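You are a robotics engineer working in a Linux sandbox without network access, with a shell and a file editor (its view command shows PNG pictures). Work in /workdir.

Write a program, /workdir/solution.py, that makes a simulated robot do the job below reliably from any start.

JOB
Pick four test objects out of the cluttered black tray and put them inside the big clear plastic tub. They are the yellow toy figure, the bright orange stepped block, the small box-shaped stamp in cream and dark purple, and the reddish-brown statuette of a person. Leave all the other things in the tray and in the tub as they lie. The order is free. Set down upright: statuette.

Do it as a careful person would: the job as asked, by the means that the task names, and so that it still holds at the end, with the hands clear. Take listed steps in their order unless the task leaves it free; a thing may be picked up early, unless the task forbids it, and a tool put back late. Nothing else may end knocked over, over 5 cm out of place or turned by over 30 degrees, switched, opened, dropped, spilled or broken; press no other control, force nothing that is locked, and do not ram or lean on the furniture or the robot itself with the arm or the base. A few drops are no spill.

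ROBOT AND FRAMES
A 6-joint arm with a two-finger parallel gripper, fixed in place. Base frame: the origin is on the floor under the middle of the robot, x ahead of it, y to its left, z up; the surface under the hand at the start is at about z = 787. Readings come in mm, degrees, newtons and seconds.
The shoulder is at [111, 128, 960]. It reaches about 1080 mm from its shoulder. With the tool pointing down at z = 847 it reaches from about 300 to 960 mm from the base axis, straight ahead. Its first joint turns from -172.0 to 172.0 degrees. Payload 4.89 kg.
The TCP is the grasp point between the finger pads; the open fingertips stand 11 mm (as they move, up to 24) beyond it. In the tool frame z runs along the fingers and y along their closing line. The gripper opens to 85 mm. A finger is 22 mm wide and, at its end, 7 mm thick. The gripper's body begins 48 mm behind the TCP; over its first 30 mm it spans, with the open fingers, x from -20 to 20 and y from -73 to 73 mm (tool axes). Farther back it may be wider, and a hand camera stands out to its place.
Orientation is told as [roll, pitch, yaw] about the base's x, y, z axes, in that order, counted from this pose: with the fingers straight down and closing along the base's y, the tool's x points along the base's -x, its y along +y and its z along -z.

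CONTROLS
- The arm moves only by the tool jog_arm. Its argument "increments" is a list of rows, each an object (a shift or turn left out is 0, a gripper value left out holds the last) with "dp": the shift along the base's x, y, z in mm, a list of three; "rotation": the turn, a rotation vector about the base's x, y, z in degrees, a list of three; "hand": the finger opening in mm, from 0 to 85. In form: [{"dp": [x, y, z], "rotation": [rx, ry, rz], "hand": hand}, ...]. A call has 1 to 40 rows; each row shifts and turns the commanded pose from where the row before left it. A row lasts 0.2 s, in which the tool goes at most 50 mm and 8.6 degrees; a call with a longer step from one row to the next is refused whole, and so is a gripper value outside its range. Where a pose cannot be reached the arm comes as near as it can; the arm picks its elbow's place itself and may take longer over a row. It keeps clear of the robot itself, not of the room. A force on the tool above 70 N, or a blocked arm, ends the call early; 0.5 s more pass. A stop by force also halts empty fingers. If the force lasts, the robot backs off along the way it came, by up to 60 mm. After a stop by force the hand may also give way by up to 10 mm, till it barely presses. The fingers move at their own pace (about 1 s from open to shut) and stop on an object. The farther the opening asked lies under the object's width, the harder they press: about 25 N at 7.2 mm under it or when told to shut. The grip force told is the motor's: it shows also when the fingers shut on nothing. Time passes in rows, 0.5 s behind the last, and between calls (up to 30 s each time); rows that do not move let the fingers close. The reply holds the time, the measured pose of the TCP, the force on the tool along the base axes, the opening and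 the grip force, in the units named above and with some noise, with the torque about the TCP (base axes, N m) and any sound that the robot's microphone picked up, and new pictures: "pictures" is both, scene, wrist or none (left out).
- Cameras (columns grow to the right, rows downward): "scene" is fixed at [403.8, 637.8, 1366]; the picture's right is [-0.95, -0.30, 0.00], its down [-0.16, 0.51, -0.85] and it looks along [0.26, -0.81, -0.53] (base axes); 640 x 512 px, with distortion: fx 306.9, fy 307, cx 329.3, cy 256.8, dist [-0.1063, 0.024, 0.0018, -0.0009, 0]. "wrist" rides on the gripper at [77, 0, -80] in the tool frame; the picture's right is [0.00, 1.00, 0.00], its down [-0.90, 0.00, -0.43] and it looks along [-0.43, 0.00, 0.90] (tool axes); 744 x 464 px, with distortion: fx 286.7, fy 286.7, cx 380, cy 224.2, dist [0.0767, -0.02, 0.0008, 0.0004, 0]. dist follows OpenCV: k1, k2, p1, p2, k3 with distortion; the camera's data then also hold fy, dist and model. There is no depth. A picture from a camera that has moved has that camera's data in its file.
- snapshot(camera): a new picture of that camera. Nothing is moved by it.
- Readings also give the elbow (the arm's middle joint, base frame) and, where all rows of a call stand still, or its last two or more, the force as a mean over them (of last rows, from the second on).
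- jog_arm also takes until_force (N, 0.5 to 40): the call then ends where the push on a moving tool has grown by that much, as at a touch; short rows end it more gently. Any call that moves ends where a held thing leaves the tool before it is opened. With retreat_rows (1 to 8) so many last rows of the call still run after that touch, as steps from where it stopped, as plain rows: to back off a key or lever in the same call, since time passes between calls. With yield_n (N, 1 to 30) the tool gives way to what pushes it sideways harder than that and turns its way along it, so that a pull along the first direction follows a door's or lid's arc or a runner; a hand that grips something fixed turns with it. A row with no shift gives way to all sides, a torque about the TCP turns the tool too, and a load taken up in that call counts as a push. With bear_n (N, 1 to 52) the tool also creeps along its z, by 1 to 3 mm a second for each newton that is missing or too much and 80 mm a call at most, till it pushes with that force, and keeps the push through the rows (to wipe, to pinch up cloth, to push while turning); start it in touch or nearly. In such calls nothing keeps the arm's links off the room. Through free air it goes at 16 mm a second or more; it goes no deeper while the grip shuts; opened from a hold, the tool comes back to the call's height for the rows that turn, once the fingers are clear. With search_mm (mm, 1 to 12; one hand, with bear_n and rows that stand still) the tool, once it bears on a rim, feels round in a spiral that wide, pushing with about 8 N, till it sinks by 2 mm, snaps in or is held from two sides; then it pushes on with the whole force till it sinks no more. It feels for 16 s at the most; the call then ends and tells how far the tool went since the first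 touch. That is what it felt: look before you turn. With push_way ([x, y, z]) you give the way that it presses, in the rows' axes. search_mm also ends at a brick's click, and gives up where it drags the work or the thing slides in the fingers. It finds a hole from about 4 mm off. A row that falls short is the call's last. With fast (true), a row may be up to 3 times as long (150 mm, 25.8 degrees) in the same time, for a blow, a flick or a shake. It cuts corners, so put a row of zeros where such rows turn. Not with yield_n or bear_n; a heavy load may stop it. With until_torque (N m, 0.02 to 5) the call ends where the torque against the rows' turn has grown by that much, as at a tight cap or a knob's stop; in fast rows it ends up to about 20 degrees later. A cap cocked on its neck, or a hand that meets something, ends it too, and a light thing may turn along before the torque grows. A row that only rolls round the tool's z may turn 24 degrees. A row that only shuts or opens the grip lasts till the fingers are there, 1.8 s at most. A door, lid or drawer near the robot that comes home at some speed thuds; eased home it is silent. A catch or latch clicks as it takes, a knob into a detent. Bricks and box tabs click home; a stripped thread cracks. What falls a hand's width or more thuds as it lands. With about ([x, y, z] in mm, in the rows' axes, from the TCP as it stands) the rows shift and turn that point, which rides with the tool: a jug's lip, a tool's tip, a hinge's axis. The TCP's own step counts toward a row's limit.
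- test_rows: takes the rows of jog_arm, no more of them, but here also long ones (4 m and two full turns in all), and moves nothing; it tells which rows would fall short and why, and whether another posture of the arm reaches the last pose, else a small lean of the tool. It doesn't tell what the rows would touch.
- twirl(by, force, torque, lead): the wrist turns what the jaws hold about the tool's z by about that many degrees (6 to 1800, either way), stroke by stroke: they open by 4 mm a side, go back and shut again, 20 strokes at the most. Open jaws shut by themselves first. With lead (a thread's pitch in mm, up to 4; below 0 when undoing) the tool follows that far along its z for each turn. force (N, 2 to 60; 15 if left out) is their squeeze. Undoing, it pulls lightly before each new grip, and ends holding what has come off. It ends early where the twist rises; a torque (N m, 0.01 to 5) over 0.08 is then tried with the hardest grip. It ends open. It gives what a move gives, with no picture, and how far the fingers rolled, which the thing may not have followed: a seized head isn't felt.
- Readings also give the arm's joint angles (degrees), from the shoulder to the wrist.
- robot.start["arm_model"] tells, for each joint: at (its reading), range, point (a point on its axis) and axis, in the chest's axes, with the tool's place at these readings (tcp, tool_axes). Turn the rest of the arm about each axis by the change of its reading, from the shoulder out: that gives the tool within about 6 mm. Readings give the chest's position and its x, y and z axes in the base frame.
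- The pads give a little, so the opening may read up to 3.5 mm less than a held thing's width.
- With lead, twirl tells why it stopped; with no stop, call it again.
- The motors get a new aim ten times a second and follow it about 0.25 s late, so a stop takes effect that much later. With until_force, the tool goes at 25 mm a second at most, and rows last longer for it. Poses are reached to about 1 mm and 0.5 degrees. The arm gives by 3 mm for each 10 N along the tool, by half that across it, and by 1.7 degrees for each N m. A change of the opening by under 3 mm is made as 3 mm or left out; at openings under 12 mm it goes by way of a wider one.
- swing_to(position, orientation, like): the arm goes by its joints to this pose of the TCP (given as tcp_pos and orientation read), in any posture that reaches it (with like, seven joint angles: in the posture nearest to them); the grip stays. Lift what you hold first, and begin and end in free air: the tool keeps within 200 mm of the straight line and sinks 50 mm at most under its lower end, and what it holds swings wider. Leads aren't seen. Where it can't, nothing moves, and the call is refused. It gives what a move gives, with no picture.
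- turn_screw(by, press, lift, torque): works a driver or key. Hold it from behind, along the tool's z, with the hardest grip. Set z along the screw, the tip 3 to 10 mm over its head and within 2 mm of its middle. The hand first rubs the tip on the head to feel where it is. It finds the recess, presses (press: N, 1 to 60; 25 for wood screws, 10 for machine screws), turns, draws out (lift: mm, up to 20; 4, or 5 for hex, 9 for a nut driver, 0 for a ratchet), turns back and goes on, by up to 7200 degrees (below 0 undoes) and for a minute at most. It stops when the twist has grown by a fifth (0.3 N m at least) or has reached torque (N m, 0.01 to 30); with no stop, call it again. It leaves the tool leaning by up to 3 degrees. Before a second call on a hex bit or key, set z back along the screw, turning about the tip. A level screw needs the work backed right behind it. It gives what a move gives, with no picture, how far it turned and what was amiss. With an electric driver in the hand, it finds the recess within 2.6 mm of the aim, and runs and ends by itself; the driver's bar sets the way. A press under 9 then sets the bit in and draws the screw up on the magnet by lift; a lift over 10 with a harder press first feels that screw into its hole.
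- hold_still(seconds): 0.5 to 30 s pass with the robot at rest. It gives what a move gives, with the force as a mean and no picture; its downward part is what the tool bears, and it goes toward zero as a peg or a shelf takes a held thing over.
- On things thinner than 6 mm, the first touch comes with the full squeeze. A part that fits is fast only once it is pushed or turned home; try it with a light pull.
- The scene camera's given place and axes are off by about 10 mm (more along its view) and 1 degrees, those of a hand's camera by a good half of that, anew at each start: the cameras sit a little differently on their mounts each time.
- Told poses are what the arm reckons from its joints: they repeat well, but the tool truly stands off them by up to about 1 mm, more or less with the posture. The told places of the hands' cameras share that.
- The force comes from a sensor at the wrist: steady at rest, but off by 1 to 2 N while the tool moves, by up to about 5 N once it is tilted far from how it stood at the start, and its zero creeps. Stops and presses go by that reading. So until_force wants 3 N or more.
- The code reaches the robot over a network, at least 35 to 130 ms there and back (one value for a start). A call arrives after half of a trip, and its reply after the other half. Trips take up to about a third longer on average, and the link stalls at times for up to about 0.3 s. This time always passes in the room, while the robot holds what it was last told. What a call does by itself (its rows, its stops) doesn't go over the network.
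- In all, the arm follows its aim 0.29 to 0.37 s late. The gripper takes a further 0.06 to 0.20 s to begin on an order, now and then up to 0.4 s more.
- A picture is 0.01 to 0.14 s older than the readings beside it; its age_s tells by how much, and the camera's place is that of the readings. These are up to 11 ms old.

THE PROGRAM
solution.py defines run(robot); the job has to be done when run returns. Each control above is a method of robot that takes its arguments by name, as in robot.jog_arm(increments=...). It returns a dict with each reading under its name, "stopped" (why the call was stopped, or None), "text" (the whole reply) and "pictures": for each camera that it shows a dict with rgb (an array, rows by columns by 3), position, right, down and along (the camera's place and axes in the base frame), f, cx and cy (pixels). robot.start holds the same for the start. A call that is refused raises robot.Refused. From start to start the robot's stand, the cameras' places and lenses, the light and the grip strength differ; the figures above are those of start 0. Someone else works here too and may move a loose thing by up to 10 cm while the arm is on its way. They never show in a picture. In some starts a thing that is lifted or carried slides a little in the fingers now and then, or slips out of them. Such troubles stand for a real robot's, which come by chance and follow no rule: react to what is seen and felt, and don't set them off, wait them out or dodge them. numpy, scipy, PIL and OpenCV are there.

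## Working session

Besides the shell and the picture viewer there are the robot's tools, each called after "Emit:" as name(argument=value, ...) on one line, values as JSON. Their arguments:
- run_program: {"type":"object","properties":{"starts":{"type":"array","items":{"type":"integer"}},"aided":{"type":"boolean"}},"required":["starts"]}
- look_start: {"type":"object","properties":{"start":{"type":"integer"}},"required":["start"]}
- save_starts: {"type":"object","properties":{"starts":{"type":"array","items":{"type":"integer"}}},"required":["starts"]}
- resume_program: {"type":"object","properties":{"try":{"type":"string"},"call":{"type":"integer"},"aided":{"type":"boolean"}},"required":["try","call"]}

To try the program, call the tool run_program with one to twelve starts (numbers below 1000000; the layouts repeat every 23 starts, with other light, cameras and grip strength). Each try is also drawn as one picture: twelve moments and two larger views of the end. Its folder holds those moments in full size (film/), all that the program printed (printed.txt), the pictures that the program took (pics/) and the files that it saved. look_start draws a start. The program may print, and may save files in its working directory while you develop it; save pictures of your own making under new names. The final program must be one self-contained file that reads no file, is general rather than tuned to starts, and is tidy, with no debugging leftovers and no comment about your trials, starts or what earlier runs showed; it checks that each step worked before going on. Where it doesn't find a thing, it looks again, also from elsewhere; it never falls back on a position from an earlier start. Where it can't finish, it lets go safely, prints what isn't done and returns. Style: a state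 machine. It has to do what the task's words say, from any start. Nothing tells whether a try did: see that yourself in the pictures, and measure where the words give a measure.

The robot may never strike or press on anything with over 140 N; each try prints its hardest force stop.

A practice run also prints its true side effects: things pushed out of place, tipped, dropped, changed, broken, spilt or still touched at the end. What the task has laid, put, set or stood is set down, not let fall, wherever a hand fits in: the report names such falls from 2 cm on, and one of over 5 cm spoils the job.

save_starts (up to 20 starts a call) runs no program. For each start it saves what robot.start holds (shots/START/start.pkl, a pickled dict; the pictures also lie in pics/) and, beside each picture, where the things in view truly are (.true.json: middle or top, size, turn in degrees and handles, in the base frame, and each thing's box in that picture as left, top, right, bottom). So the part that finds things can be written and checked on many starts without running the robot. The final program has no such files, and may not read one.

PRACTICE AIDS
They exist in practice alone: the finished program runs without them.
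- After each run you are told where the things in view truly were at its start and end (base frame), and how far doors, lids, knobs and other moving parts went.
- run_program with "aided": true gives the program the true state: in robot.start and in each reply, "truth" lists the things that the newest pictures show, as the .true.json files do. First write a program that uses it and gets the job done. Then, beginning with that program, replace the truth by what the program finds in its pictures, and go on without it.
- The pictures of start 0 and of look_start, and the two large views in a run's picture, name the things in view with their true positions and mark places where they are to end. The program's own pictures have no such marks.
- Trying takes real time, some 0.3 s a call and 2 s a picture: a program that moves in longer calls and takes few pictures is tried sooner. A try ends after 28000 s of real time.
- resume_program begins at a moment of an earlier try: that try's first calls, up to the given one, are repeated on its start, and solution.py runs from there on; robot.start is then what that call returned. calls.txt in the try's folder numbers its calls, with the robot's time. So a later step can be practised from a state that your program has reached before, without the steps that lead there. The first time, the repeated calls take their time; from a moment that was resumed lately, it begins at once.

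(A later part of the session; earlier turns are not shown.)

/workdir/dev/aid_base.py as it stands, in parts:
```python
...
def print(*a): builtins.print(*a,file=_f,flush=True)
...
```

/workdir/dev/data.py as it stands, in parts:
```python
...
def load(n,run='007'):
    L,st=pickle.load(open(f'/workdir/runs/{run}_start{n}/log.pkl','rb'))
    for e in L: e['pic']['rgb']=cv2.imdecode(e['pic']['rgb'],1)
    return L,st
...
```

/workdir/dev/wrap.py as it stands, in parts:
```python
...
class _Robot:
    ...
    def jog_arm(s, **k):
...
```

```bash
cd /workdir && cat src/d_find.py; sed -n 1,183p src/c_shapes.py
```

```text
# ---------------------------------------------------------------- finding the things

def band(values, low, high, soft):
    """1 between low and high, 0 outside, with soft borders."""
    return np.clip(np.minimum(values - low, high - values) / soft + 0.5, 0, 1)


def balanced(view):
    return blur(np.float32(view.rgb), 0.7) * view.camera.balance


def hsv(view):
    hue, saturation, value = cv2.split(cv2.cvtColor(view.layer(balanced), cv2.COLOR_RGB2HSV))
    return (hue + 120) % 360 - 120, saturation, value


def colour_match(view, colour):
    """How well each pixel matches the colour, from 0 to 1."""
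    hue, sat, value = view.layer(hsv)
    red = hue - 18 * (sat - 0.6)        # sheen turns the hue of red things as it pales them
    if colour == 'orange':
        deep = np.maximum(sat - 0.8, 0)
        match = band(red, 2.3 - 35 * deep, 10.5 + 60 * deep, 2.5) * band(sat, 0.48, 2, 0.1)
    elif colour == 'brown':
        match = band(red, 10.8, 22, 2.5) * band(sat, 0.23, 0.84, 0.08)
    elif colour == 'yellow':
        match = band(hue, 43 - 40 * np.maximum(sat - 0.6, 0), 64, 5) * band(sat, 0.38, 2, 0.12)
    elif colour == 'purple':
        match = band(hue, -80, -25, 14) * band(sat, 0.07, 0.3, 0.04)
    elif colour == 'cream':
        match = band(hue, 14, 60, 14) * band(sat, 0.045, 0.2, 0.03) * band(value, 50, 999, 30)
    else:
        return 0.5 * band(sat, -1, 0.35, 0.1)
    own = match * value
    return match * band(value, 16, 999, 10) * np.minimum(own / (0.6 * cv2.dilate(own, np.ones((3, 3))) + 1e-3), 1)


def without(view, points, radius):
    """The pixels that show neither the gripper nor balls round these points."""
    free = view.layer(uncovered).copy()
    radii = 1.5 + radius * view.camera.matrix[0, 0] / norm(points - spot(view.eye))
    for column, row, size in zip(*view.pixels(points), radii):
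        cv2.circle(free, (round(column), round(row)), round(size), 0, -1)
    return free


def telling(view, thing):
    """The pixels whose colour tells something about the thing."""
    if thing.name not in view.layers:
        view.layers[thing.name] = without(view, thing.lookalikes, 11)
    return view.layers[thing.name]


def evidence(view, thing, sigma):
    """For and against each of the thing's colours, in light and in shade, stacked in one tall picture."""
    key = (thing.name, sigma)
    if key not in view.layers:
        dark = band(view.layer(hsv)[2], -99, 36, 20)
        sheets = []
        for colour in thing.colours:
            lit = 2 * colour_match(view, colour) - 1
            shaded = np.maximum(lit, 0.9 * dark - 1)
            sheets += [np.pad(blur(sheet * telling(view, thing), sigma), ((1, 1), (0, 0))) for sheet in (lit, shaded)]
        view.layers[key] = np.int16(np.vstack(sheets) * 1000)
    return view.layers[key]


def outlook(thing, view, poses, count):
    """Where the thing's points show in the view at each pose, and the solid angle that each fills."""
    points, normals = thing.points[:count], thing.normals[:count]
    relative = np.float32(inverse(view.eye) @ poses)
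    seen = placed(relative, points)
    eyes = -np.einsum('nij,ni->nj', axes(relative), spot(relative))
    facing = np.maximum(eyes @ normals.T - np.sum(points * normals, 1), 0)
    square = np.einsum('npi,npi->np', seen, seen)
    solid = facing / (square * np.sqrt(square)) * thing.visible[np.argmax(eyes @ SIGHTS.T, 1), :count]
    return *view.camera.pixels(seen), solid * (4 / count)


def agreement(thing, views, poses, count, sigma, centre):
    """How much of its own colours the thing's outline would hold at each pose; about 1 at best."""
    total = np.zeros(len(poses))
    for first in range(0, len(poses), 200):
        some = poses[first:first + 200]
        sideways = some[:, 2, :3] @ thing.normals[:count].T < 0.4
        for view in views:
            sheet = 2 * thing.labels[:count] + (sideways | view.shaded)
            columns, rows, solid = outlook(thing, view, some, count)
            height = view.camera.shape[0]
            found = lookup(evidence(view, thing, sigma), columns, rows.clip(-1, height) + 1 + sheet * (height + 2))
            total[first:first + 200] += np.sum(found * solid, 1) * norm(spot(view.eye) - centre) ** 2
    return total / (1000 * len(views))


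def purity(thing, views, at):
    """The mean evidence over what shows of the thing at this pose, from -1 to 1."""
    centre, shown = spot(at), 0.05 * len(views)
    for view in views:
        columns, rows, solid = outlook(thing, view, at[None], 1200)
        solid = solid * (np.array(thing.colours)[thing.labels[:1200]] != 'dark')
        shown += np.sum(lookup(telling(view, thing), columns, rows) * solid) * norm(spot(view.eye) - centre) ** 2
    return agreement(thing, views, at[None], 1200, 1, centre)[0] * len(views) / shown


def convincing(thing, views, at):
    return agreement(thing, views, at[None], 1200, 1, spot(at))[0] > 0.1 and purity(thing, views, at) > 0.1


def forget(views, everything=False):
    """Frees the evidence that was worked out from the views, or all their layers."""
    for view in views:
        view.layers = {key: layer for key, layer in view.layers.items() if callable(key) and not everything}


def climb(score, seeds, reach, rounds, trials=24, shrink=0.8):
    """Random search from each seed; reach is the first spread of turns and shifts, in the base frame
    (six numbers) or as a matrix whose rows are the free ways. Gives poses and scores, best first."""
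    random = np.random.default_rng(0)
    reach = np.diag(reach) if np.ndim(reach) == 1 else np.array(reach)
    poses, every = seeds.copy(), np.arange(len(seeds))
    for k in range(rounds):
        steps = random.standard_normal((trials // 2, len(reach))) @ reach * shrink ** k
        steps = np.vstack([np.zeros(6), steps, -steps])
        scores = score(nudged(poses[:, None], steps).reshape(-1, 4, 4)).reshape(len(poses), -1)
        order = np.argsort(-scores, 1)
        blend = nudged(poses, steps[order[:, :max(3, trials // 6)]].mean(1))
        poses = np.where((score(blend) > scores.max(1))[:, None, None], blend, nudged(poses, steps[order[:, 0]]))
    scores = score(poses)
    order = every[np.argsort(-scores)]
    return poses[order], scores[order]


def nudged(poses, steps):
    return pose(turn(steps[..., :3]) @ axes(poses), spot(poses) + steps[..., 3:])


def distinct(poses, count, degrees):
    """The first poses that are turned by so much against each other."""
    kept, free = [], np.ones(len(poses), bool)
    while free.any() and len(kept) < count:
        kept.append(free.argmax())
        free &= np.einsum('nij,ij->n', axes(poses), axes(poses[kept[-1]])) < 1 + 2 * np.cos(np.radians(degrees))
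    return poses[kept]


def fitness(thing, views, centre, count, sigma):
    """A score for poses of a thing that lies somewhere: it likes to rest flat and can't sink in the table."""
    def score(poses):
        lowest = np.min(poses[:, 2, :3] @ thing.points[:300].T, 1) + poses[:, 2, 3]
        return (agreement(thing, views, poses, count, sigma, centre)
                - 0.01 * np.maximum(TABLE - 2 - lowest, 0) - 0.001 * np.minimum(thing.tilt(poses), 20))
    return score


def likeliest(thing, views, poses):
    """The pose that suits the views best; one that lies flat is preferred to one that needs a support."""
    scores = fitness(thing, views, spot(poses).mean(0), 2400, 1)(poses)
    return poses[np.argmax(scores + 0.07 * np.abs(scores) * (thing.tilt(poses) < 7))]


def refine(thing, views, seeds):
    """The best pose near the seeds."""
    centre = spot(seeds[0])
    poses, _ = climb(fitness(thing, views, centre, 700, 2), seeds, [5, 5, 5, 3, 3, 3], 9)
    best = likeliest(thing, views, poses)
    return climb(fitness(thing, views, centre, 2400, 1), best[None], [2, 2, 2, 1, 1, 1], 12, 30, 0.85)[0][0]


def fit(thing, views, centre):
    """The best pose of a thing that lies about there, in whatever way."""
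    ups = np.vstack([thing.rests, sphere_points(90)])
    rotations = (yawed(np.arange(0, 360, 15))[:, None] @ turn(shortest_turn(ups, UP))).reshape(-1, 3, 3)
    seeds = pose(rotations, centre - rotations @ thing.middle)
    rough = fitness(thing, views, centre, 220, 3.5)
    seeds = distinct(seeds[np.argsort(-rough(seeds))], 50, 24)
    seeds, _ = climb(rough, seeds, [8, 8, 8, 7, 7, 8], 7, 18)
    return refine(thing, views, distinct(seeds, 8, 15))


def mottle(thing, view, at):
    """How badly the shading on the thing's belly suits its form at this pose; NaN if too little of it shows."""
    points, normals = thing.belly
    facing = np.sum(unit(placed(inverse(at), spot(view.eye)[None]) - points) * normals, 1)
    own = view.sample(colour_match(view, thing.colours[0]) * view.layer(uncovered), placed(at, points))
    used = (facing > 0.5) & (own > 0.5)
    if used.sum() < 300:
        return np.nan
    points, normals = points[used], normals[used]
    shades = np.log(view.sample(view.layer(hsv)[2], placed(at, points)) + 5)
    terms = np.c_[np.ones(len(points)), points[:, :2], normals, normals[:, :1] * normals[:, :2]]
    return np.log(np.abs(shades - terms @ np.linalg.lstsq(terms, shades, rcond=None)[0]).mean() + 1e-4)


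def sided(thing, views, at):
    """A thing with a belly has the same outline face up and face down: its shading tells which it is."""
    if not len(thing.belly[0]):
        return at
    twins = np.array([at, refine(thing, views, (at @ pose(turn([180, 0, 0]), np.zeros(3)))[None])])
    contrasts = [mottle(thing, view, twins[0]) - mottle(thing, view, twins[1]) for view in views]
    known = [0, 0] if thing.pose is None else thing.moved(thing.pose, twins) < 15
    return twins[int(np.nansum(contrasts) + 0.4 * known[1] > 0.4 * known[0])]


LEVEL = np.eye(6)[2:5]       # the ways in which a thing can move on a floor


def seated(thing, views, at, floor):
    """The pose made exact if the thing lies flat, and if it lies on the floor at this height."""
    if thing.tilt(at) > 9:
        return at
    rest = thing.rests[angle(thing.rests, at[2, :3]).argmin()]
    flat, z = pose(axes(at) @ turn(shortest_turn(rest, at[2, :3])), spot(at)), floor - np.min(thing.skin @ rest)
    flat[2, 3] = z if abs(z - at[2, 3]) < 7 else at[2, 3] - 1.5
    score = fitness(thing, views, spot(at), 2400, 1)
    poses, scores = climb(score, flat[None], 1.5 * LEVEL, 8)
    return poses[0] if scores[0] > 0.85 * score(at[None])[0] else at


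def overlap(thing, view):
    """A score for poses of a thing that is close to the camera: the evidence within its outline, as a share
    of all that speaks for it in the picture."""
    height, width = view.camera.shape
    sheets = evidence(view, thing, 1.5).reshape(-1, 2, height + 2, width).mean(1, np.float32)[:, 1:-1:3, ::3]
    sheets /= max(sheets.max(0).clip(0).sum(), 1e5)

    def score(poses):
        seen = placed(np.float32(inverse(view.eye) @ poses), thing.scales.reshape(-1, 3))
        corners = np.int32(np.stack(view.camera.pixels(seen), -1) * (8 / 3))
        corners = corners.reshape(len(poses), len(thing.scales), -1, 2)
        depths, scores = norm(seen).reshape(corners.shape[:3]).mean(2), []
        for outlines, order in zip(corners, np.argsort(-depths)):
            canvas = np.zeros(sheets.shape[1:], np.uint8)
            for k in order:
                cv2.fillConvexPoly(canvas, cv2.convexHull(outlines[k]), thing.scale_labels[k] + 1, cv2.LINE_4, 3)
            scores.append(sum(np.sum(sheet, where=canvas == k) for k, sheet in enumerate(sheets, 1)))
        return np.array(scores)
    return score


def displacement(thing, view):
    """How far from its last place the thing shows in this one view."""
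    score = overlap(thing, view)
    seeds = shifted(thing.pose, at_level(lattice(*[np.arange(-48, 49, 12)] * 2).reshape(-1, 2), 0))
    here = climb(score, thing.pose[None], 1.5 * LEVEL, 4, 12)[1][0]
    poses, scores = climb(score, seeds[np.argsort(-score(seeds))[:3]], [[6], [5], [5]] * LEVEL, 7, 12)
    if here <= 0:
        return np.inf
    return thing.moved(thing.pose, poses[0]) if scores[0] > 1.15 * here else 0


def in_hand(thing, view, tool, grasp):
    """The tool's pose in the thing's frame, as the thing now sits between the pads."""
    expected, fits = tool @ inverse(grasp.hold), overlap(thing, view)
    pivot, (across, closing, ahead) = placed(expected, grasp.patch[None])[0], axes(tool).T
    swings = turn(np.outer(np.arange(-96, 97, 12), closing))
    seeds = pose(swings @ axes(expected), pivot + swings @ (spot(expected) - pivot))
    seeds = shifted(seeds[:, None], -np.outer(np.arange(-7, 36, 7), UP)).reshape(-1, 4, 4)
    scale = max(fits(seeds).max(), 0.02)

    def score(poses):
        return fits(poses) / scale - 0.002 * thing.moved(expected, poses)

    play = 1 + abs(view.gap - grasp.width) / 4
    ways = [np.r_[5 * closing, 0, 0, 0], np.r_[0, 0, 0, 3 * across], np.r_[0, 0, 0, 4 * ahead],
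            np.r_[0, 0, 0, 0.5 * play * closing], np.r_[0.7 * play * across, 0, 0, 0],
            np.r_[0.7 * play * ahead, 0, 0, 0]]
    poses, _ = climb(score, seeds[np.argsort(-score(seeds))[:4]], ways, 4, 18)
    poses, scores = climb(score, poses[:1], 0.7 * np.array(ways), 12, 24, 0.88)
    return inverse(poses[0]) @ tool if scores[0] > score(expected[None])[0] + 0.02 else grasp.hold


ROOM = np.float32(lattice(np.arange(170, 1200, 8), np.arange(-760, 680, 8), np.arange(TABLE + 12, TABLE + 130, 12)))


def votes(thing, views):
    """For each place over the table, how much the views agree that the thing's colours show there."""
    total, seen = 0, 0.5
    for view in views:
        match = sum(colour_match(view, colour) * (0.5 if colour == 'cream' else 1)
                    for colour in thing.colours if colour != 'dark')
        sigma = 9 * view.camera.matrix[0, 0] / (view.eye[2, 3] - TABLE)
        free = telling(view, thing)
        both = view.sample(blur(np.dstack([np.float32(match) * free, free]), sigma), ROOM)
        total, seen = total + both[..., 0], seen + both[..., 1]
    return ndimage.gaussian_filter((total / (seen + 1)) ** 2, 1)


def peaks(volume, count):
    """The middles of the strongest heaps of votes."""
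    volume, found = volume.copy(), []
    floor = max(0.003, 0.12 * volume.max())
    while len(found) < count and volume.max() > floor:
        top = np.unravel_index(volume.argmax(), volume.shape)
        near = norm(ROOM[..., :2] - ROOM[top][:2]) < 45
        weight = np.maximum(volume[near] - 0.5 * volume[top], 0)
        found.append(weight @ ROOM[near] / weight.sum())
        volume[near] = 0
    return found


# ---------------------------------------------------------------- the four things

def box(middle, half, rounding=0.0):
    def distance(p):
        q = np.abs(p - middle) - half + rounding
        return norm(np.maximum(q, 0)) + np.minimum(q.max(-1), 0) - rounding
    return distance


def egg(middle, radii):
    def distance(p):
        q = (p - middle) / radii + 1e-6
        return norm(q) * (norm(q) - 1) / norm(q / radii)
    return distance


def limb(start, end, start_radius, end_radius):
    def distance(p):
        line = np.subtract(end, start)
        t = np.clip((p - start) @ line / (line @ line), 0, 1)
        return norm(p - start - t[..., None] * line) - start_radius - t * (end_radius - start_radius)
    return distance


def polygon_distance(corners, p):
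    """Signed distance of points in the plane from a polygon, negative inside."""
    corners = np.asarray(corners, float)
    nearest, inside = np.inf, False
    for a, b in zip(corners, np.roll(corners, -1, 0)):
        edge, q = b - a, p - a
        nearest = np.minimum(nearest, norm(q - np.clip(q @ edge / (edge @ edge), 0, 1)[..., None] * edge))
        left = (edge[0] * q[..., 1] - edge[1] * q[..., 0]) * edge[1] > 0
        inside = inside ^ (((a[1] > p[..., 1]) != (b[1] > p[..., 1])) & left)
    return np.where(inside, -nearest, nearest)


def prism(axis, low, high, corners):
    def distance(p):
        flat = polygon_distance(corners, np.delete(p, axis, -1))
        lengthwise = np.maximum(low - p[..., axis], p[..., axis] - high)
        return np.hypot(np.maximum(flat, 0), np.maximum(lengthwise, 0)) + np.minimum(np.maximum(flat, lengthwise), 0)
    return distance


def cut(part, level):
    """The part without what lies under this level."""
    return lambda p: np.maximum(part(p), level - p[..., 2])


def paired(part):
    """The part and its mirror image across y."""
    return lambda p: part(np.stack([p[..., 0], np.abs(p[..., 1]), p[..., 2]], -1))


def sphere_points(count):
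    z = 1 - (2 * np.arange(count) + 1) / count
    around = np.arange(count) * np.pi * (3 - np.sqrt(5))
    return np.stack([np.sqrt(1 - z * z) * np.cos(around), np.sqrt(1 - z * z) * np.sin(around), z], 1)


def spread(points, count):
    """Indices of points in an order that covers the cloud evenly from the first on."""
    order, gaps = [0], np.full(len(points), np.inf)
    for _ in range(min(count, len(points)) - 1):
        gaps = np.minimum(gaps, norm(points - points[order[-1]]))
        order.append(gaps.argmax())
    return order


def scales(points, labels):
    """Small overlapping convex pieces of a skin, each of one colour: their corners and their colours."""
    corners, colours = [], []
    for label in np.unique(labels):
        own = points[labels == label]
        gaps = norm(own[:, None] - own[spread(own, len(own) // 40 + 2)])
        for piece in (gaps < gaps.min(1, keepdims=True) + 5).T:
            corners.append(own[piece][np.argmax(own[piece] @ sphere_points(40).T, 0)])
            colours.append(int(label))
    return np.array(corners), colours


class Field:
    """Distances on a regular grid; beyond the grid its border values hold."""

    def __init__(self, values, corner, cell):
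        self.values, self.corner, self.cell = np.float32(values), np.asarray(corner, float), cell

    def __call__(self, points):
        index = np.moveaxis((points - self.corner) / self.cell, -1, 0)
        return ndimage.map_coordinates(self.values, index, order=1, mode='nearest')


SIGHTS = sphere_points(300)


class Thing:
    """A thing's shape and colours, and where it was last seen. It is given by its half size, its parts (signed
    distance functions) for each colour, and the lines along which the fingers may close on it."""

    def __init__(self, name, half, parts, pinch_axes, ends, other_rests, upright=False, belly=0):
        self.name, self.pinch_axes, self.upright = name, unit(np.array(pinch_axes)), upright
        self.rests = unit(np.array(ends + other_rests, float))     # its directions that point up when it lies still
        self.ends = self.rests[:len(ends)]                         # those of them that it may be left with
        self.colours = list(parts)
        self.pose = self.pinches = None
        self.lookalikes = np.zeros((0, 3))      # points that fill other things of its colours
        self.blocked = []       # poses at which it could not be set down
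        self.stops = []         # the sides that were up when it was put on the table to be taken anew
        grid = lattice(*[np.arange(-h - 12.3, h + 13, 1.5) for h in half])
        per_colour = np.array([np.min([part(grid) for part in group], 0) for group in parts.values()])
        values = per_colour.min(0)
        self.distance = Field(values, grid[0, 0, 0], 1.5)
        self.middle = grid[values < 0].mean(0)
        skin = np.abs(values) < 0.75
        normals = unit(np.stack(np.gradient(values), -1)[skin])
        self.skin = grid[skin] - normals * values[skin][:, None]
        trunk = (norm(self.skin[:, :2]) < belly) & (np.abs(normals[:, 2]) > 0.6)
        self.belly = self.skin[trunk], normals[trunk]              # where its front differs from its back
        order = spread(self.skin, 2400)
        self.points, self.normals = np.float32(self.skin[order]), np.float32(normals[order])
        self.labels = per_colour.argmin(0)[skin][order]
        self.radius = norm(self.points).max()
        self.scales, self.scale_labels = scales(self.points, self.labels)
        self.visible = np.ones((len(SIGHTS), len(order)), bool)
        solid = np.pad(values < 0, 1)
        for run in np.arange(2, 80, 3.0):
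            ahead = self.points + 1.2 * self.normals + run * SIGHTS[:, None]
            index = np.rint((ahead - grid[0, 0, 0]) / 1.5).astype(int) + 1
            self.visible &= ~solid.take(np.ravel_multi_index(np.moveaxis(index, -1, 0), solid.shape, mode='clip'))

    def centre(self, at=None):
        return placed(self.pose if at is None else at, self.middle[None])[0]

    def tilt(self, poses):
        """How far it is from lying still on a level floor."""
        return angle(poses[..., None, 2, :3], self.rests).min(-1)

    def moved(self, start, poses):
        """How far its points go on average from one pose to the others."""
        return norm(placed(poses, self.points[:30]) - placed(start, self.points[:30])).mean(-1)


def make_things():
    """The four things, each in its own frame, in the order in which they are moved."""
    x, y, z = np.eye(3)
    slants = [y + x, y - x, y + z, y - z]
    block = Thing(
        'orange stepped block', (49, 17, 38),
        {'orange': [prism(1, -16.5, -3.2, [(-49, -37.5), (49, -37.5), (49, 37.5), (3, 37), (-12.5, 1.5),
                                           (-26.5, -1.5), (-32, -19.5), (-49, -22.5)]),
                    prism(1, -6, 16.5, [(-49, -37.5), (10.5, -37.5), (11.5, 28), (0, 27), (-4.5, 15), (-5, -7),
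                                        (-22.5, -6), (-23, -22), (-49, -22)])]},
        pinch_axes=[x, y, z], ends=[z, y, -y], other_rests=[(0.75, 0, -0.66), (-0.46, -0.89, 0), -x])
    toy = Thing(
        'yellow toy figure', (72, 60, 23),
        {'yellow': [cut(egg((-3, 0, -2.2), (40, 33, 24.7)), -21), egg((27, 0, 0.5), (16, 27.5, 14.5)),
                    egg((56, 0, 1), (16, 15.5, 15.5)), limb((30, 0, 0.5), (50, 0, 2), 14, 12),
                    paired(limb((-14, 14.5, -2), (-46, 23, -3), 18, 15.7)),
                    paired(box((-63, 29, -1.5), (7, 11.5, 17.5), 4.5)),
                    paired(limb((28.5, 13, 0), (15.5, 39, 0.5), 13, 10.5)),
                    paired(egg((8.5, 52.5, 0.5), (10, 8, 6))), paired(limb((5, 47, 0), (-3, 49, 0.5), 2.5, 3))]},
        pinch_axes=[y, z, x] + slants + [slant + 1.5 * y for slant in slants],
        ends=[z], other_rests=[(0.11, 0, -1), x], belly=34)
    stamp = Thing(
        'cream and purple stamp', (43, 30, 18),
        {'cream': [paired(prism(1, 24, 30, [(-33, -17), (-8, -18), (32, -13), (32, 13), (-8, 18), (-33, 17)])),
                   box((-28.5, 0, 15.5), (4.5, 26, 1.8)), box((-28.5, 0, -15.5), (4.5, 26, 1.8))],
         'purple': [box((12, 0, 0), (24, 23.5, 16.5), 1)],
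         'dark': [box((39, 0, 0), (4, 22, 14), 2), box((-16, 0, 0), (5, 17, 13)), box((-11, 0, 0), (2, 22, 15))]},
        pinch_axes=[y, z], ends=[z, -z, x, y, -y], other_rests=[-x])
    statuette = Thing(
        'reddish-brown statuette', (29, 35, 44),
        {'brown': [box((0, 0, -36.5), (28.5, 34.5, 7), 0.5), limb((6, 0, -26), (6.5, 0, -1), 15.5, 15),
                   egg((7, 0, 4.5), (14, 19, 9)), egg((6, 0, 29), (14.7, 14.7, 14.7)),
                   limb((6, 0, 8), (6, 0, 20), 6, 6), paired(limb((7, 20, 6), (2, 21.5, -12), 5, 5.5)),
                   paired(limb((1.5, 21.5, -11.5), (-13.5, 14.5, -16.5), 5.5, 5)),
                   paired(limb((0, 9, -23), (-19, 11, -24), 7, 6)),
                   paired(box((-23, 10.5, -19), (3.5, 5.5, 10), 2.5))]},
        pinch_axes=[x, y, z, x + z, x - z] + slants,
        ends=[z], other_rests=[(-1, 0, -0.13), (1, 0, -0.1), (0, 1, -0.26), (0, -1, -0.26)], upright=True)
    return [block, toy, stamp, statuette]
```

```bash
cd /workdir && python - <<'E'
from PIL import Image, ImageDraw
import glob,os
fs=sorted(glob.glob('runs/021_start1002/pics/*_wrist.png'))
fs=[f for f in fs if 48<=int(os.path.basename(f)[:3])<=200]
print(len(fs))
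W,H=248,155
cols=8
im=Image.new('RGB',(W*cols,H*((len(fs)+cols-1)//cols)))
for i,f in enumerate(fs):
    p=Image.open(f).convert('RGB').resize((W,H),Image.LANCZOS); ImageDraw.Draw(p).text((3,3),os.path.basename(f)[:3],fill=(255,0,0))
    im.paste(p,(i%cols*W,i//cols*H))
im.save('/tmp/m1.png'); print(im.size)
E
```

```text
61
(1984, 1240)
```

View /tmp/m1.png

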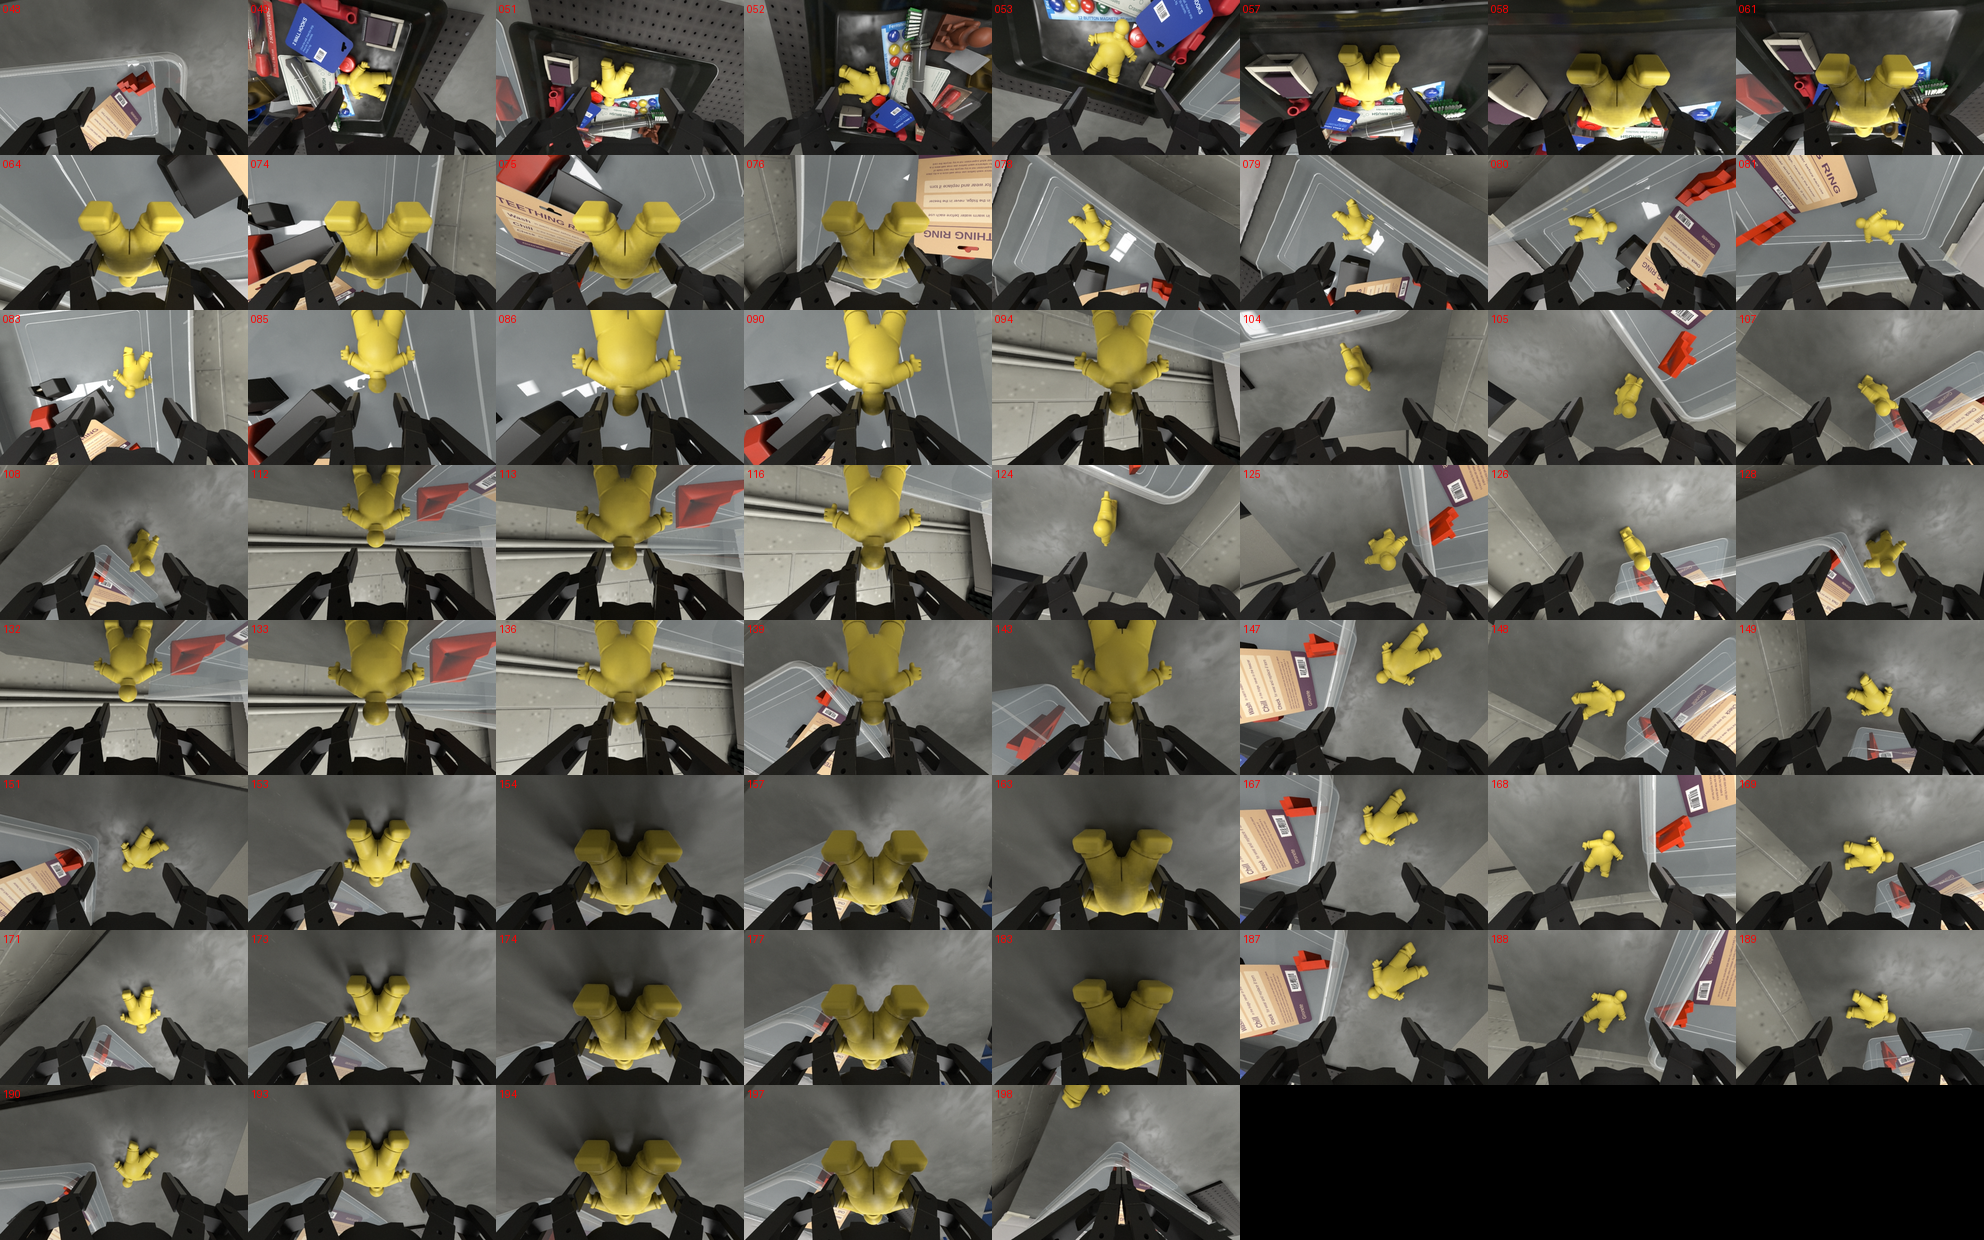

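```bash
cd /workdir && python - <<'E'
from PIL import Image, ImageDraw
import json
ns=['058','061','064','074','075','076','078','085','086']
im=Image.new('RGB',(744*3,464*3))
for i,n in enumerate(ns):
    f=f'runs/021_start1002/pics/{n}_wrist.png'
    p=Image.open(f).convert('RGB'); ImageDraw.Draw(p).text((3,3),n,fill=(255,0,0))
    im.paste(p,(i%3*744,i//3*464))
    try:
        j=json.load(open(f[:-4]+'.json')); print(n,{k:j[k] for k in j if k in('position','along')})
    except Exception as e: print(n,e)
im=im.resize((1860,1160),Image.LANCZOS); im.save('/tmp/m2.png')
E
ls runs/021_start1002/pics | head -8; ls runs/021_start1002/film
```

```text
058 {'position': [599.4, 142.2, 884.3], 'along': [0.6519, -0.0335, -0.7576]}
061 {'position': [600.0, 141.9, 988.4], 'along': [0.6515, -0.0331, -0.7578]}
064 {'position': [826.6, -390.9, 949.7], 'along': [0.6118, -0.2315, -0.7563]}
074 {'position': [958.9, -417.2, 1066.4], 'along': [-0.1265, -0.1438, -0.9815]}
075 {'position': [934.0, -288.2, 1052.3], 'along': [-0.1258, -0.3791, -0.9168]}
076 {'position': [780.7, -431.7, 1035.5], 'along': [0.5373, 0.0654, -0.8409]}
078 {'position': [880.0, -547.7, 1077.5], 'along': [0.0614, 0.1925, -0.9794]}
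085 {'position': [938.6, -433.9, 970.6], 'along': [-0.1706, 0.0737, -0.9826]}
086 {'position': [951.3, -437.8, 918.3], 'along': [-0.1722, 0.0604, -0.9833]}
000_scene.json
000_scene.png
000_wrist.json
000_wrist.png
001_wrist.json
001_wrist.png
003_wrist.json
003_wrist.png
00_0s.png
01_55s.png
02_114s.png
03_191s.png
04_255s.png
05_328s.png
06_416s.png
07_533s.png
08_669s.png
09_939s.png
10_1177s.png
11_1391s.png
```

View /tmp/m2.png

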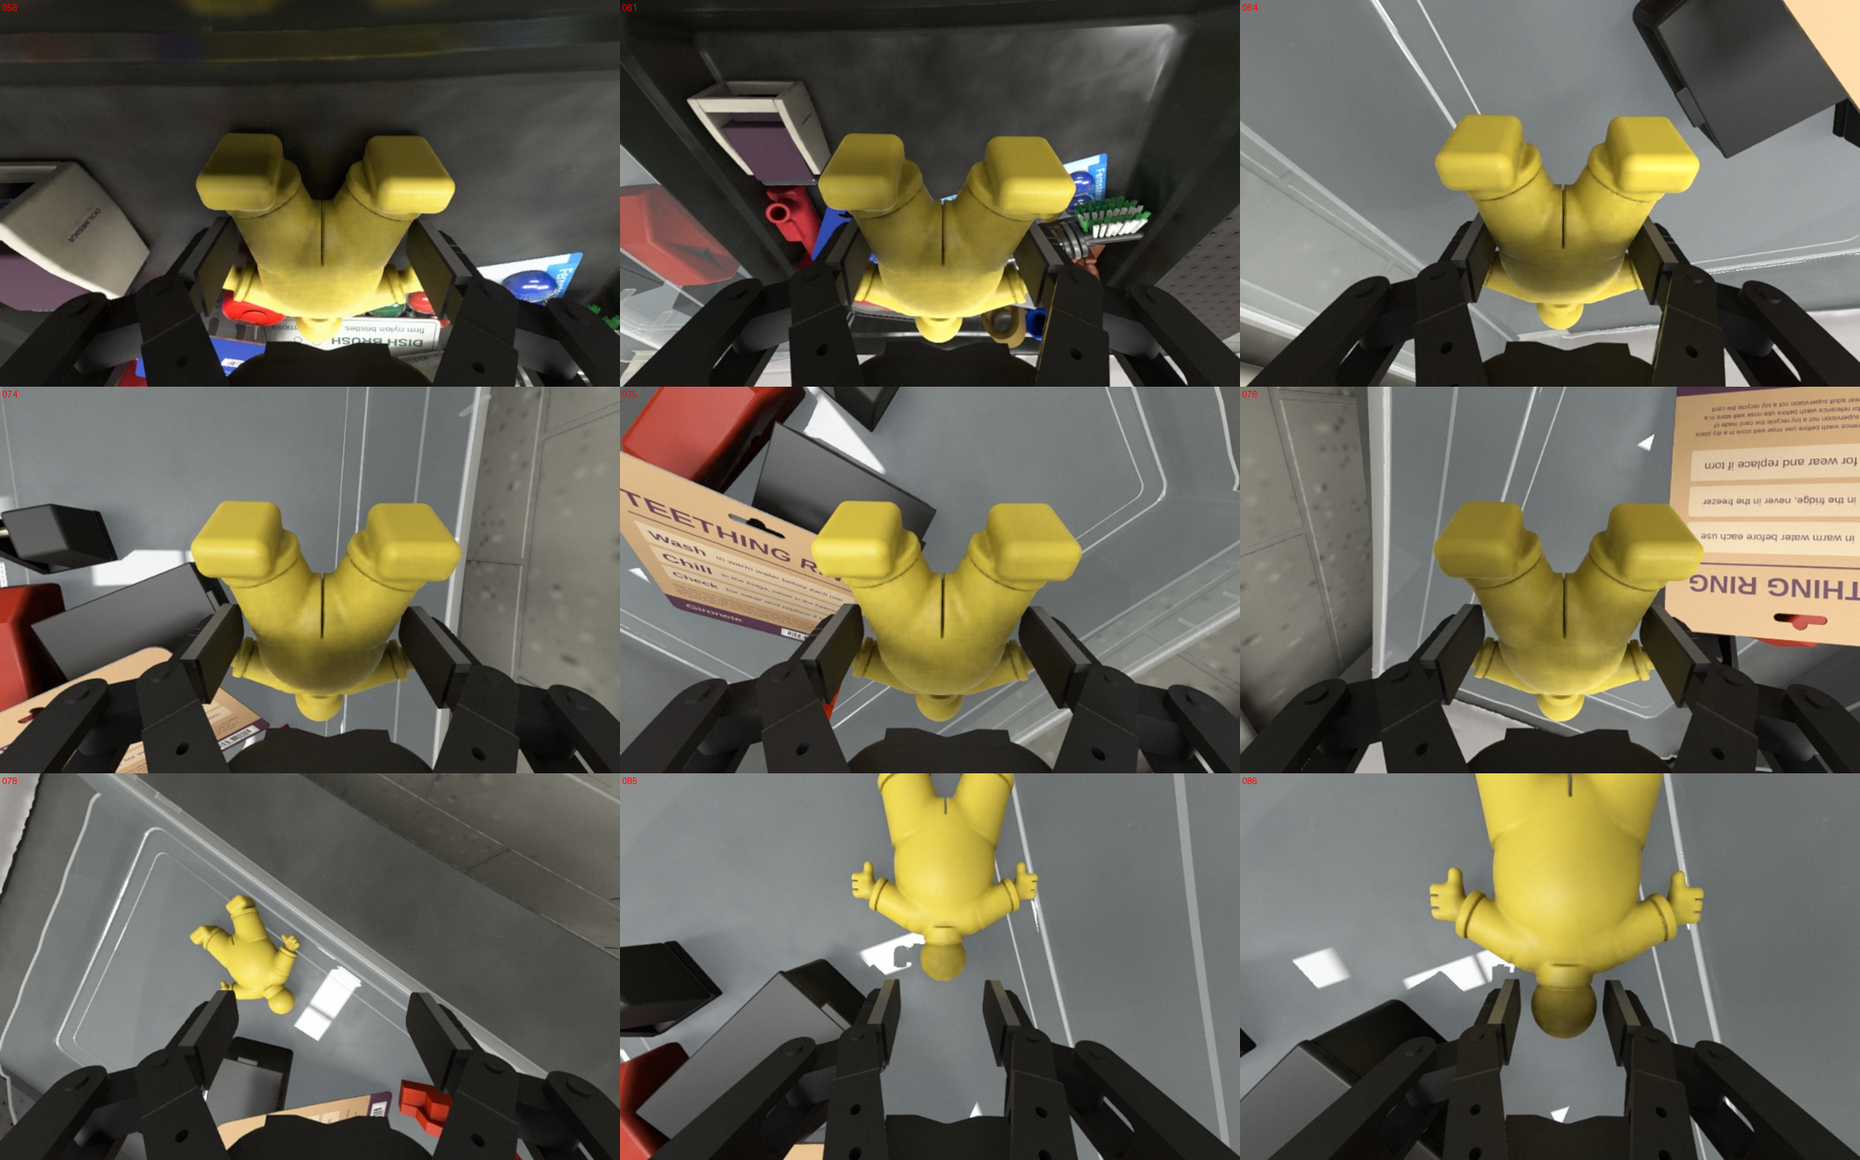

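```bash
cd /workdir && sed -n 95,229p src/a_base.py; sed -n 1,134p src/b_camera.py
```

```text
def placed(poses, points):
    """The points (n, 3) as each of the poses carries them."""
    return points @ axes(poses).swapaxes(-1, -2) + spot(poses)[..., None, :]


# ---------------------------------------------------------------- the robot

def lean(tools):
    return angle(tools[..., :3, 2], -UP)


def backed(tools, distance):
    return shifted(tools, -distance * tools[..., :3, 2])


def fingertip(gap):
    """How far the fingertips stand beyond the TCP: they swing on 57 mm links."""
    return 24.3 - 57 + np.sqrt(57 ** 2 - (gap / 2 - 5.3) ** 2)


def finger_parts(gap):
    """Pads, followers and links as prisms along the tool's x: (half width, outline in y, z)."""
    y, z = gap / 2, fingertip(gap)
    finger = [(11, [(y, z), (y + 8, z), (y + 9, z - 38), (y, z - 38)]),
              (14, [(y, z - 37), (y + 26, z - 37), (y + 32, z - 50), (y, z - 50)]),
              (20, [(y + 1, z - 46), (y + 32, z - 48), (64 + gap / 10, -66 - gap / 4), (6, -82)])]
    return [(half, np.array(outline) * (side, 1)) for half, outline in finger for side in (1, -1)]


class Arm:
    """Kinematics and motion of the arm."""

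    def __init__(self, robot):
        self.robot = robot
        model = robot.start['arm_model']
        chest = np.array(robot.start['chest position'])
        point, axis = np.array(model['point']), np.array(model['axis'])
        self.base = point[0] + chest
        self.side = (point[5] - point[0]) @ axis[1]
        self.links = [norm(np.cross(point[b] - point[a], axis[1])) for a, b in ((1, 3), (3, 4))]
        self.wrist = abs((point[6] - point[5]) @ axis[5])
        self.length = (model['tcp'] - point[5]) @ axis[6]
        self.note(robot.start)

    def note(self, reply):
        self.reply = reply
        self.gap = reply['finger_gap']
        turned = Rotation.from_euler('xyz', reply['orientation'], degrees=True).as_matrix()
        self.at = pose(turned @ DOWN, reply['tcp_pos'])

    def posture(self, poses):
        """Base joint, last joint, stretch, bend of the wrist, and the centres of its three joints."""
        along = poses[..., :3, 2]
        centre = spot(poses) - self.length * along
        out = centre - self.base
        radius = np.maximum(norm(out[..., :2]), self.side)
        first = np.arctan2(out[..., 1], out[..., 0]) - np.arcsin(self.side / radius)
        across = np.stack([-np.sin(first), np.cos(first), 0 * first], -1)
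        fifth = unit(np.cross(across, along))
        last = np.arctan2(np.sum(fifth * poses[..., :3, 1], -1), np.sum(fifth * poses[..., :3, 0], -1))
        joints = np.array([centre, centre + self.wrist * fifth, centre + self.wrist * fifth - self.side * across])
        return np.degrees(first), -np.degrees(last), norm(joints[2] - self.base), angle(across, along), joints

    def reaches(self, poses, spare=0):
        _, last, stretch, bend, joints = self.posture(poses)
        return ((np.abs(last) < 168 - spare / 4) & (np.abs(bend - 90) < 58)
                & (stretch < sum(self.links) - 17 - spare) & (stretch > 170 + 3 * lean(poses) + spare)
                & (norm((spot(poses) - self.base)[..., :2]) > 220 + 2 * lean(poses))
                & (joints[..., 2].min(0) > TABLE + 95))

    def coordinates(self, at):
        """Position, lean and yaw of a pose, the yaw unwrapped as the last joint must take it."""
        slant = shortest_turn(-UP, at[:3, 2])
        level = turn(-slant) @ axes(at) @ DOWN
        first, last = self.posture(at)[:2]
        yaw = np.degrees(np.arctan2(level[1, 0], level[0, 0]))
        yaw += 360 * np.round((first - last - yaw) / 360)
        return np.r_[spot(at), slant[:2], yaw]

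    def between(self, start, end, step):
        """Poses from behind start up to end, at most step mm and 7.5 degrees apart."""
        a, b = self.coordinates(start), self.coordinates(end)
        swing = norm(b[3:5] - a[3:5]) + abs(b[5] - a[5])
        count = int(np.ceil(max(norm(b[:3] - a[:3]) / step, swing / min(7.5, step / 4), 1)))
        c = np.linspace(a, b, count + 1)[1:]
        return pose(turn(c[:, 3:] * (1, 1, 0)) @ yawed(c[:, 5]) @ DOWN, c[:, :3])

    def follow(self, waypoints, step=45, hand=None, picture=False, **limits):
        """Goes through the waypoints; tells whether the tool got to the last one unhindered."""
        path = [self.at]
        for waypoint in waypoints:
            path.extend(self.between(path[-1], waypoint, step))
        while len(path) > 1:
            rows = [{'dp': (spot(b) - spot(a)).tolist(), 'rotation': turn_vector(axes(b) @ axes(a).T).tolist()}
                    for a, b in zip(path, path[1:39])]
            path = path[len(rows):]
            shown = picture and len(path) == 1
            if hand is not None:
                rows[0]['hand'] = float(hand)
            self.note(self.robot.jog_arm(increments=rows + STILL * 2 * shown,
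                                         pictures='wrist' if shown else 'none', **limits))
            error = inverse(path[0]) @ self.at
            if self.reply['stopped'] or norm(spot(error)) > 8 or norm(turn_vector(axes(error))) > 4:
                return False
        return True

    def grip(self, gap):
        self.note(self.robot.jog_arm(increments=[{'hand': float(gap)}] + STILL * 2))

    def picture(self):
        if 'wrist' not in self.reply['pictures']:
            self.note(self.robot.jog_arm(increments=STILL * 2, pictures='wrist'))
        return self.reply['pictures']['wrist']

    def viewpoint(self, mount, eye, target, lowest):
        """The handiest tool pose that has the camera at or near eye and the target well in view."""
        eye = np.array(eye, float)
        out = unit((eye - self.base) * (1, 1, 0))
        leans = turn(np.multiply.outer(np.arange(-20, 36, 5), np.cross(out, UP)))
        rotations = (leans[:, None] @ yawed(np.arange(0, 360, 10)) @ DOWN).reshape(-1, 3, 3)
        pull = -20 * out if norm((eye - self.base)[:2]) > 550 else 20 * out
        for _ in range(30):
            tools = pose(rotations, eye - rotations @ spot(mount))
            spot(tools)[:, 2] = np.maximum(spot(tools)[:, 2], lowest)
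            seen = placed(inverse(tools @ mount), np.array([target], float))[:, 0]
            off = np.degrees(np.arctan2(seen[:, :2], seen[:, 2:]))
            good = self.reaches(tools, 8) & (np.abs(off[:, 0]) < 28) & (np.abs(off[:, 1] + 7) < 13)
            if good.any():
                cost = (np.abs(self.posture(tools)[1] - self.posture(self.at)[1]) / 5
                        + lean(tools) + norm(off + (0, 5)))
                return tools[np.argmin(np.where(good, cost, np.inf))]
            eye += pull
        return None


# ---------------------------------------------------------------- the hand camera

class Camera:
    """The hand camera's lens, its place on the tool and its colour balance."""

    def __init__(self, picture, tool):
        self.matrix = np.array([[picture['f'], 0, picture['cx']],
                                [0, picture.get('fy', picture['f']), picture['cy']], [0, 0, 1.0]])
        self.dist = np.array(picture.get('dist', np.zeros(5)), float)
        self.shape = picture['rgb'].shape[:2]
        self.error = np.eye(4)
        self.balance = np.ones(3, np.float32)
        self.told_mount = inverse(tool) @ self.told(picture)

    @staticmethod
    def told(picture):
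        left, _, right = np.linalg.svd(np.array([picture[k] for k in ('right', 'down', 'along')], float).T)
        return pose(left @ right, picture['position'])

    @property
    def mount(self):
        return self.told_mount @ self.error

    def pixels(self, points):
        """Columns and rows of points that are given in the camera's frame."""
        k1, k2, p1, p2, k3 = self.dist.tolist()
        (fx, _, cx), (_, fy, cy) = self.matrix[:2].tolist()
        depth = np.maximum(points[..., 2], 1e-2)
        x, y = (points[..., 0] / depth).clip(-3, 3), (points[..., 1] / depth).clip(-3, 3)
        square = np.minimum(x * x + y * y, 3.0)
        gain = 1 + square * (k1 + square * (k2 + square * k3)) + 2 * (p1 * y + p2 * x)
        return (x * gain + p2 * square) * fx + cx, (y * gain + p1 * square) * fy + cy

    def rays(self, pixels):
        flat = cv2.undistortPoints(np.array(pixels, float).reshape(-1, 1, 2), self.matrix, self.dist)[:, 0]
        return np.c_[flat, np.ones(len(flat))]

    def hidden(self, gap):
        """The pixels that the gripper covers at this opening."""
        mask = np.zeros(self.shape, np.uint8)
        palm = (20, np.array([(-40, -50), (40, -50), (40, -82), (-40, -82)]))
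        for half, outline in finger_parts(gap) + [palm]:
            rim = np.linspace(outline, np.roll(outline, 1, 0), 6).reshape(-1, 2)
            corners = np.vstack([np.insert(rim, 0, x, 1) for x in (-half, half)])
            pixels = np.stack(self.pixels(placed(inverse(self.mount), corners)), 1)
            cv2.fillConvexPoly(mask, cv2.convexHull(pixels.round().astype(np.int32)), 1)
        return cv2.dilate(mask, np.ones((7, 7))) > 0

    def whiten(self, views):
        """Takes the colour cast from the many grey surfaces in the pictures."""
        colours = np.vstack([blur(np.float32(view.rgb), 3)[::8, ::8].reshape(-1, 3) for view in views])
        colours = colours[(colours.min(1) > 35) & (colours.max(1) < 230)]
        shares = colours / colours.mean(1, keepdims=True)
        grey = np.median(shares, 0)
        self.balance = 1 / np.median(shares[norm(shares - grey) < 0.1], 0)

    def calibrate(self, views):
        """Corrects the mount so that features matched between views lie on crossing rays."""
        sift = cv2.SIFT_create(2500, contrastThreshold=0.02, enable_precise_upscale=True)
        features = []
        for view in views:
            grey = cv2.cvtColor(view.rgb, cv2.COLOR_RGB2GRAY)
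            grey = cv2.convertScaleAbs(grey, alpha=np.clip(220 / np.percentile(grey, 99), 1, 3))
            keys, codes = sift.detectAndCompute(grey, np.uint8(~self.hidden(view.gap)))
            small = np.array([key.size < 12 for key in keys])
            features.append((self.rays([key.pt for key in keys])[small],
                             np.sqrt(codes / codes.sum(1, keepdims=True))[small]))
        owners, rays = [], []
        for i, j in itertools.combinations(range(len(views)), 2):
            if norm(spot(views[i].told) - spot(views[j].told)) > 30:
                likeness = features[i][1] @ features[j][1].T
                best = likeness.argmax(1)
                second, first = (1 - np.partition(likeness, -2, axis=1)[:, -2:]).T
                good = (first < 0.56 * second) & (likeness.argmax(0)[best] == np.arange(len(best)))
                owners += [(i, j)] * int(good.sum())
                rays.append(np.stack([features[i][0][good], features[j][0][best[good]]], 1))
        owners, rays, told = np.array(owners), np.vstack(rays), np.array([view.told for view in views])

        def misses(error, used):
            eyes = (told @ pose(turn(error[:3]), error[3:]))[owners[used]]
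            sights = np.einsum('nkij,nkj->nki', axes(eyes), rays[used])
            normals = np.cross(sights, (spot(eyes[:, 1]) - spot(eyes[:, 0]))[:, None])
            lines = np.einsum('nkij,nki->nkj', axes(eyes), normals[:, ::-1])
            return self.matrix[0, 0] * np.sum(normals[:, 0] * sights[:, 1], 1) / norm(lines[..., :2].reshape(-1, 4))

        error = np.zeros(6)
        for gate, scale in ((25, 3), (6, 1), (2, 0.5), (1.2, 0.3)):
            used = np.abs(misses(error, slice(None))) < gate
            error = optimize.least_squares(lambda e: np.r_[misses(e, used), 0.3 * e[:3], 0.03 * e[3:]],
                                           error, loss='cauchy', f_scale=scale).x
        self.error = pose(turn(error[:3]), error[3:])


class View:
    """One picture of the hand camera; shaded tells that the hand's shadow lies on what is looked for."""

    def __init__(self, camera, picture, gap, shaded=False):
        self.camera, self.gap, self.shaded = camera, gap, shaded
        self.rgb, self.told = np.array(picture['rgb'], np.uint8), camera.told(picture)
        self.layers = {}

    @property
    def eye(self):
        return self.told @ self.camera.error

    def layer(self, maker):
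        """What the maker derives from the picture, worked out once."""
        if maker not in self.layers:
            self.layers[maker] = maker(self)
        return self.layers[maker]

    def pixels(self, points):
        return self.camera.pixels(np.float32(points - spot(self.eye)) @ np.float32(axes(self.eye)))

    def sample(self, image, points):
        return lookup(image, *self.pixels(points))


def lookup(image, columns, rows):
    """The image at these places, 0 outside it."""
    flat = [np.float32(a).reshape(-1, a.shape[-1]) for a in (columns, rows)]
    parts = [cv2.remap(image, flat[0][i:i + 30000], flat[1][i:i + 30000], cv2.INTER_LINEAR)
             for i in range(0, len(flat[0]), 30000)]
    return np.concatenate(parts).reshape(columns.shape + image.shape[2:])


def blur(image, sigma):
    return cv2.GaussianBlur(image, (0, 0), sigma)


def uncovered(view):
    return np.float32(~view.camera.hidden(view.gap))
```

```bash
cd /workdir && cat > solution.py <<'E'
import numpy as np
from scipy.spatial.transform import Rotation as R
def show(tag, r):
    t = [(np.round(x['centre']).tolist(), x['yaw'], x['tilt']) for x in r.get('truth', []) if 'toy figure' in x['name']]
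    print(tag, r['clock'], r['tcp_pos'], r['orientation'], 'F', r['contact_force'], 'M', r['moment'], 'gap', r['finger_gap'], r['grip_force'], r.get('stopped'), t)
def run(robot):
    r = robot.start; show('start', r); print(r['text'][:600])
    r = robot.jog_arm(increments=[{}]*3, pictures='both'); show('still', r)
    z = R.from_euler('xyz', r['orientation'], degrees=True).apply([0, 0, -1.0])
    for k in range(4):
        r = robot.jog_arm(increments=[{'dp': (-11 * z).tolist()}] + [{}]*3, pictures='both'); show('back', r)
    r = robot.jog_arm(increments=[{'dp': [0, 0, 20]}] + [{}]*3, pictures='both'); show('up', r)
    for g in (72, 68, 64):
        r = robot.jog_arm(increments=[{'hand': g}] + [{}]*4, pictures='both'); show(f'gap {g}', r)
E
```

```text
(no output)
```

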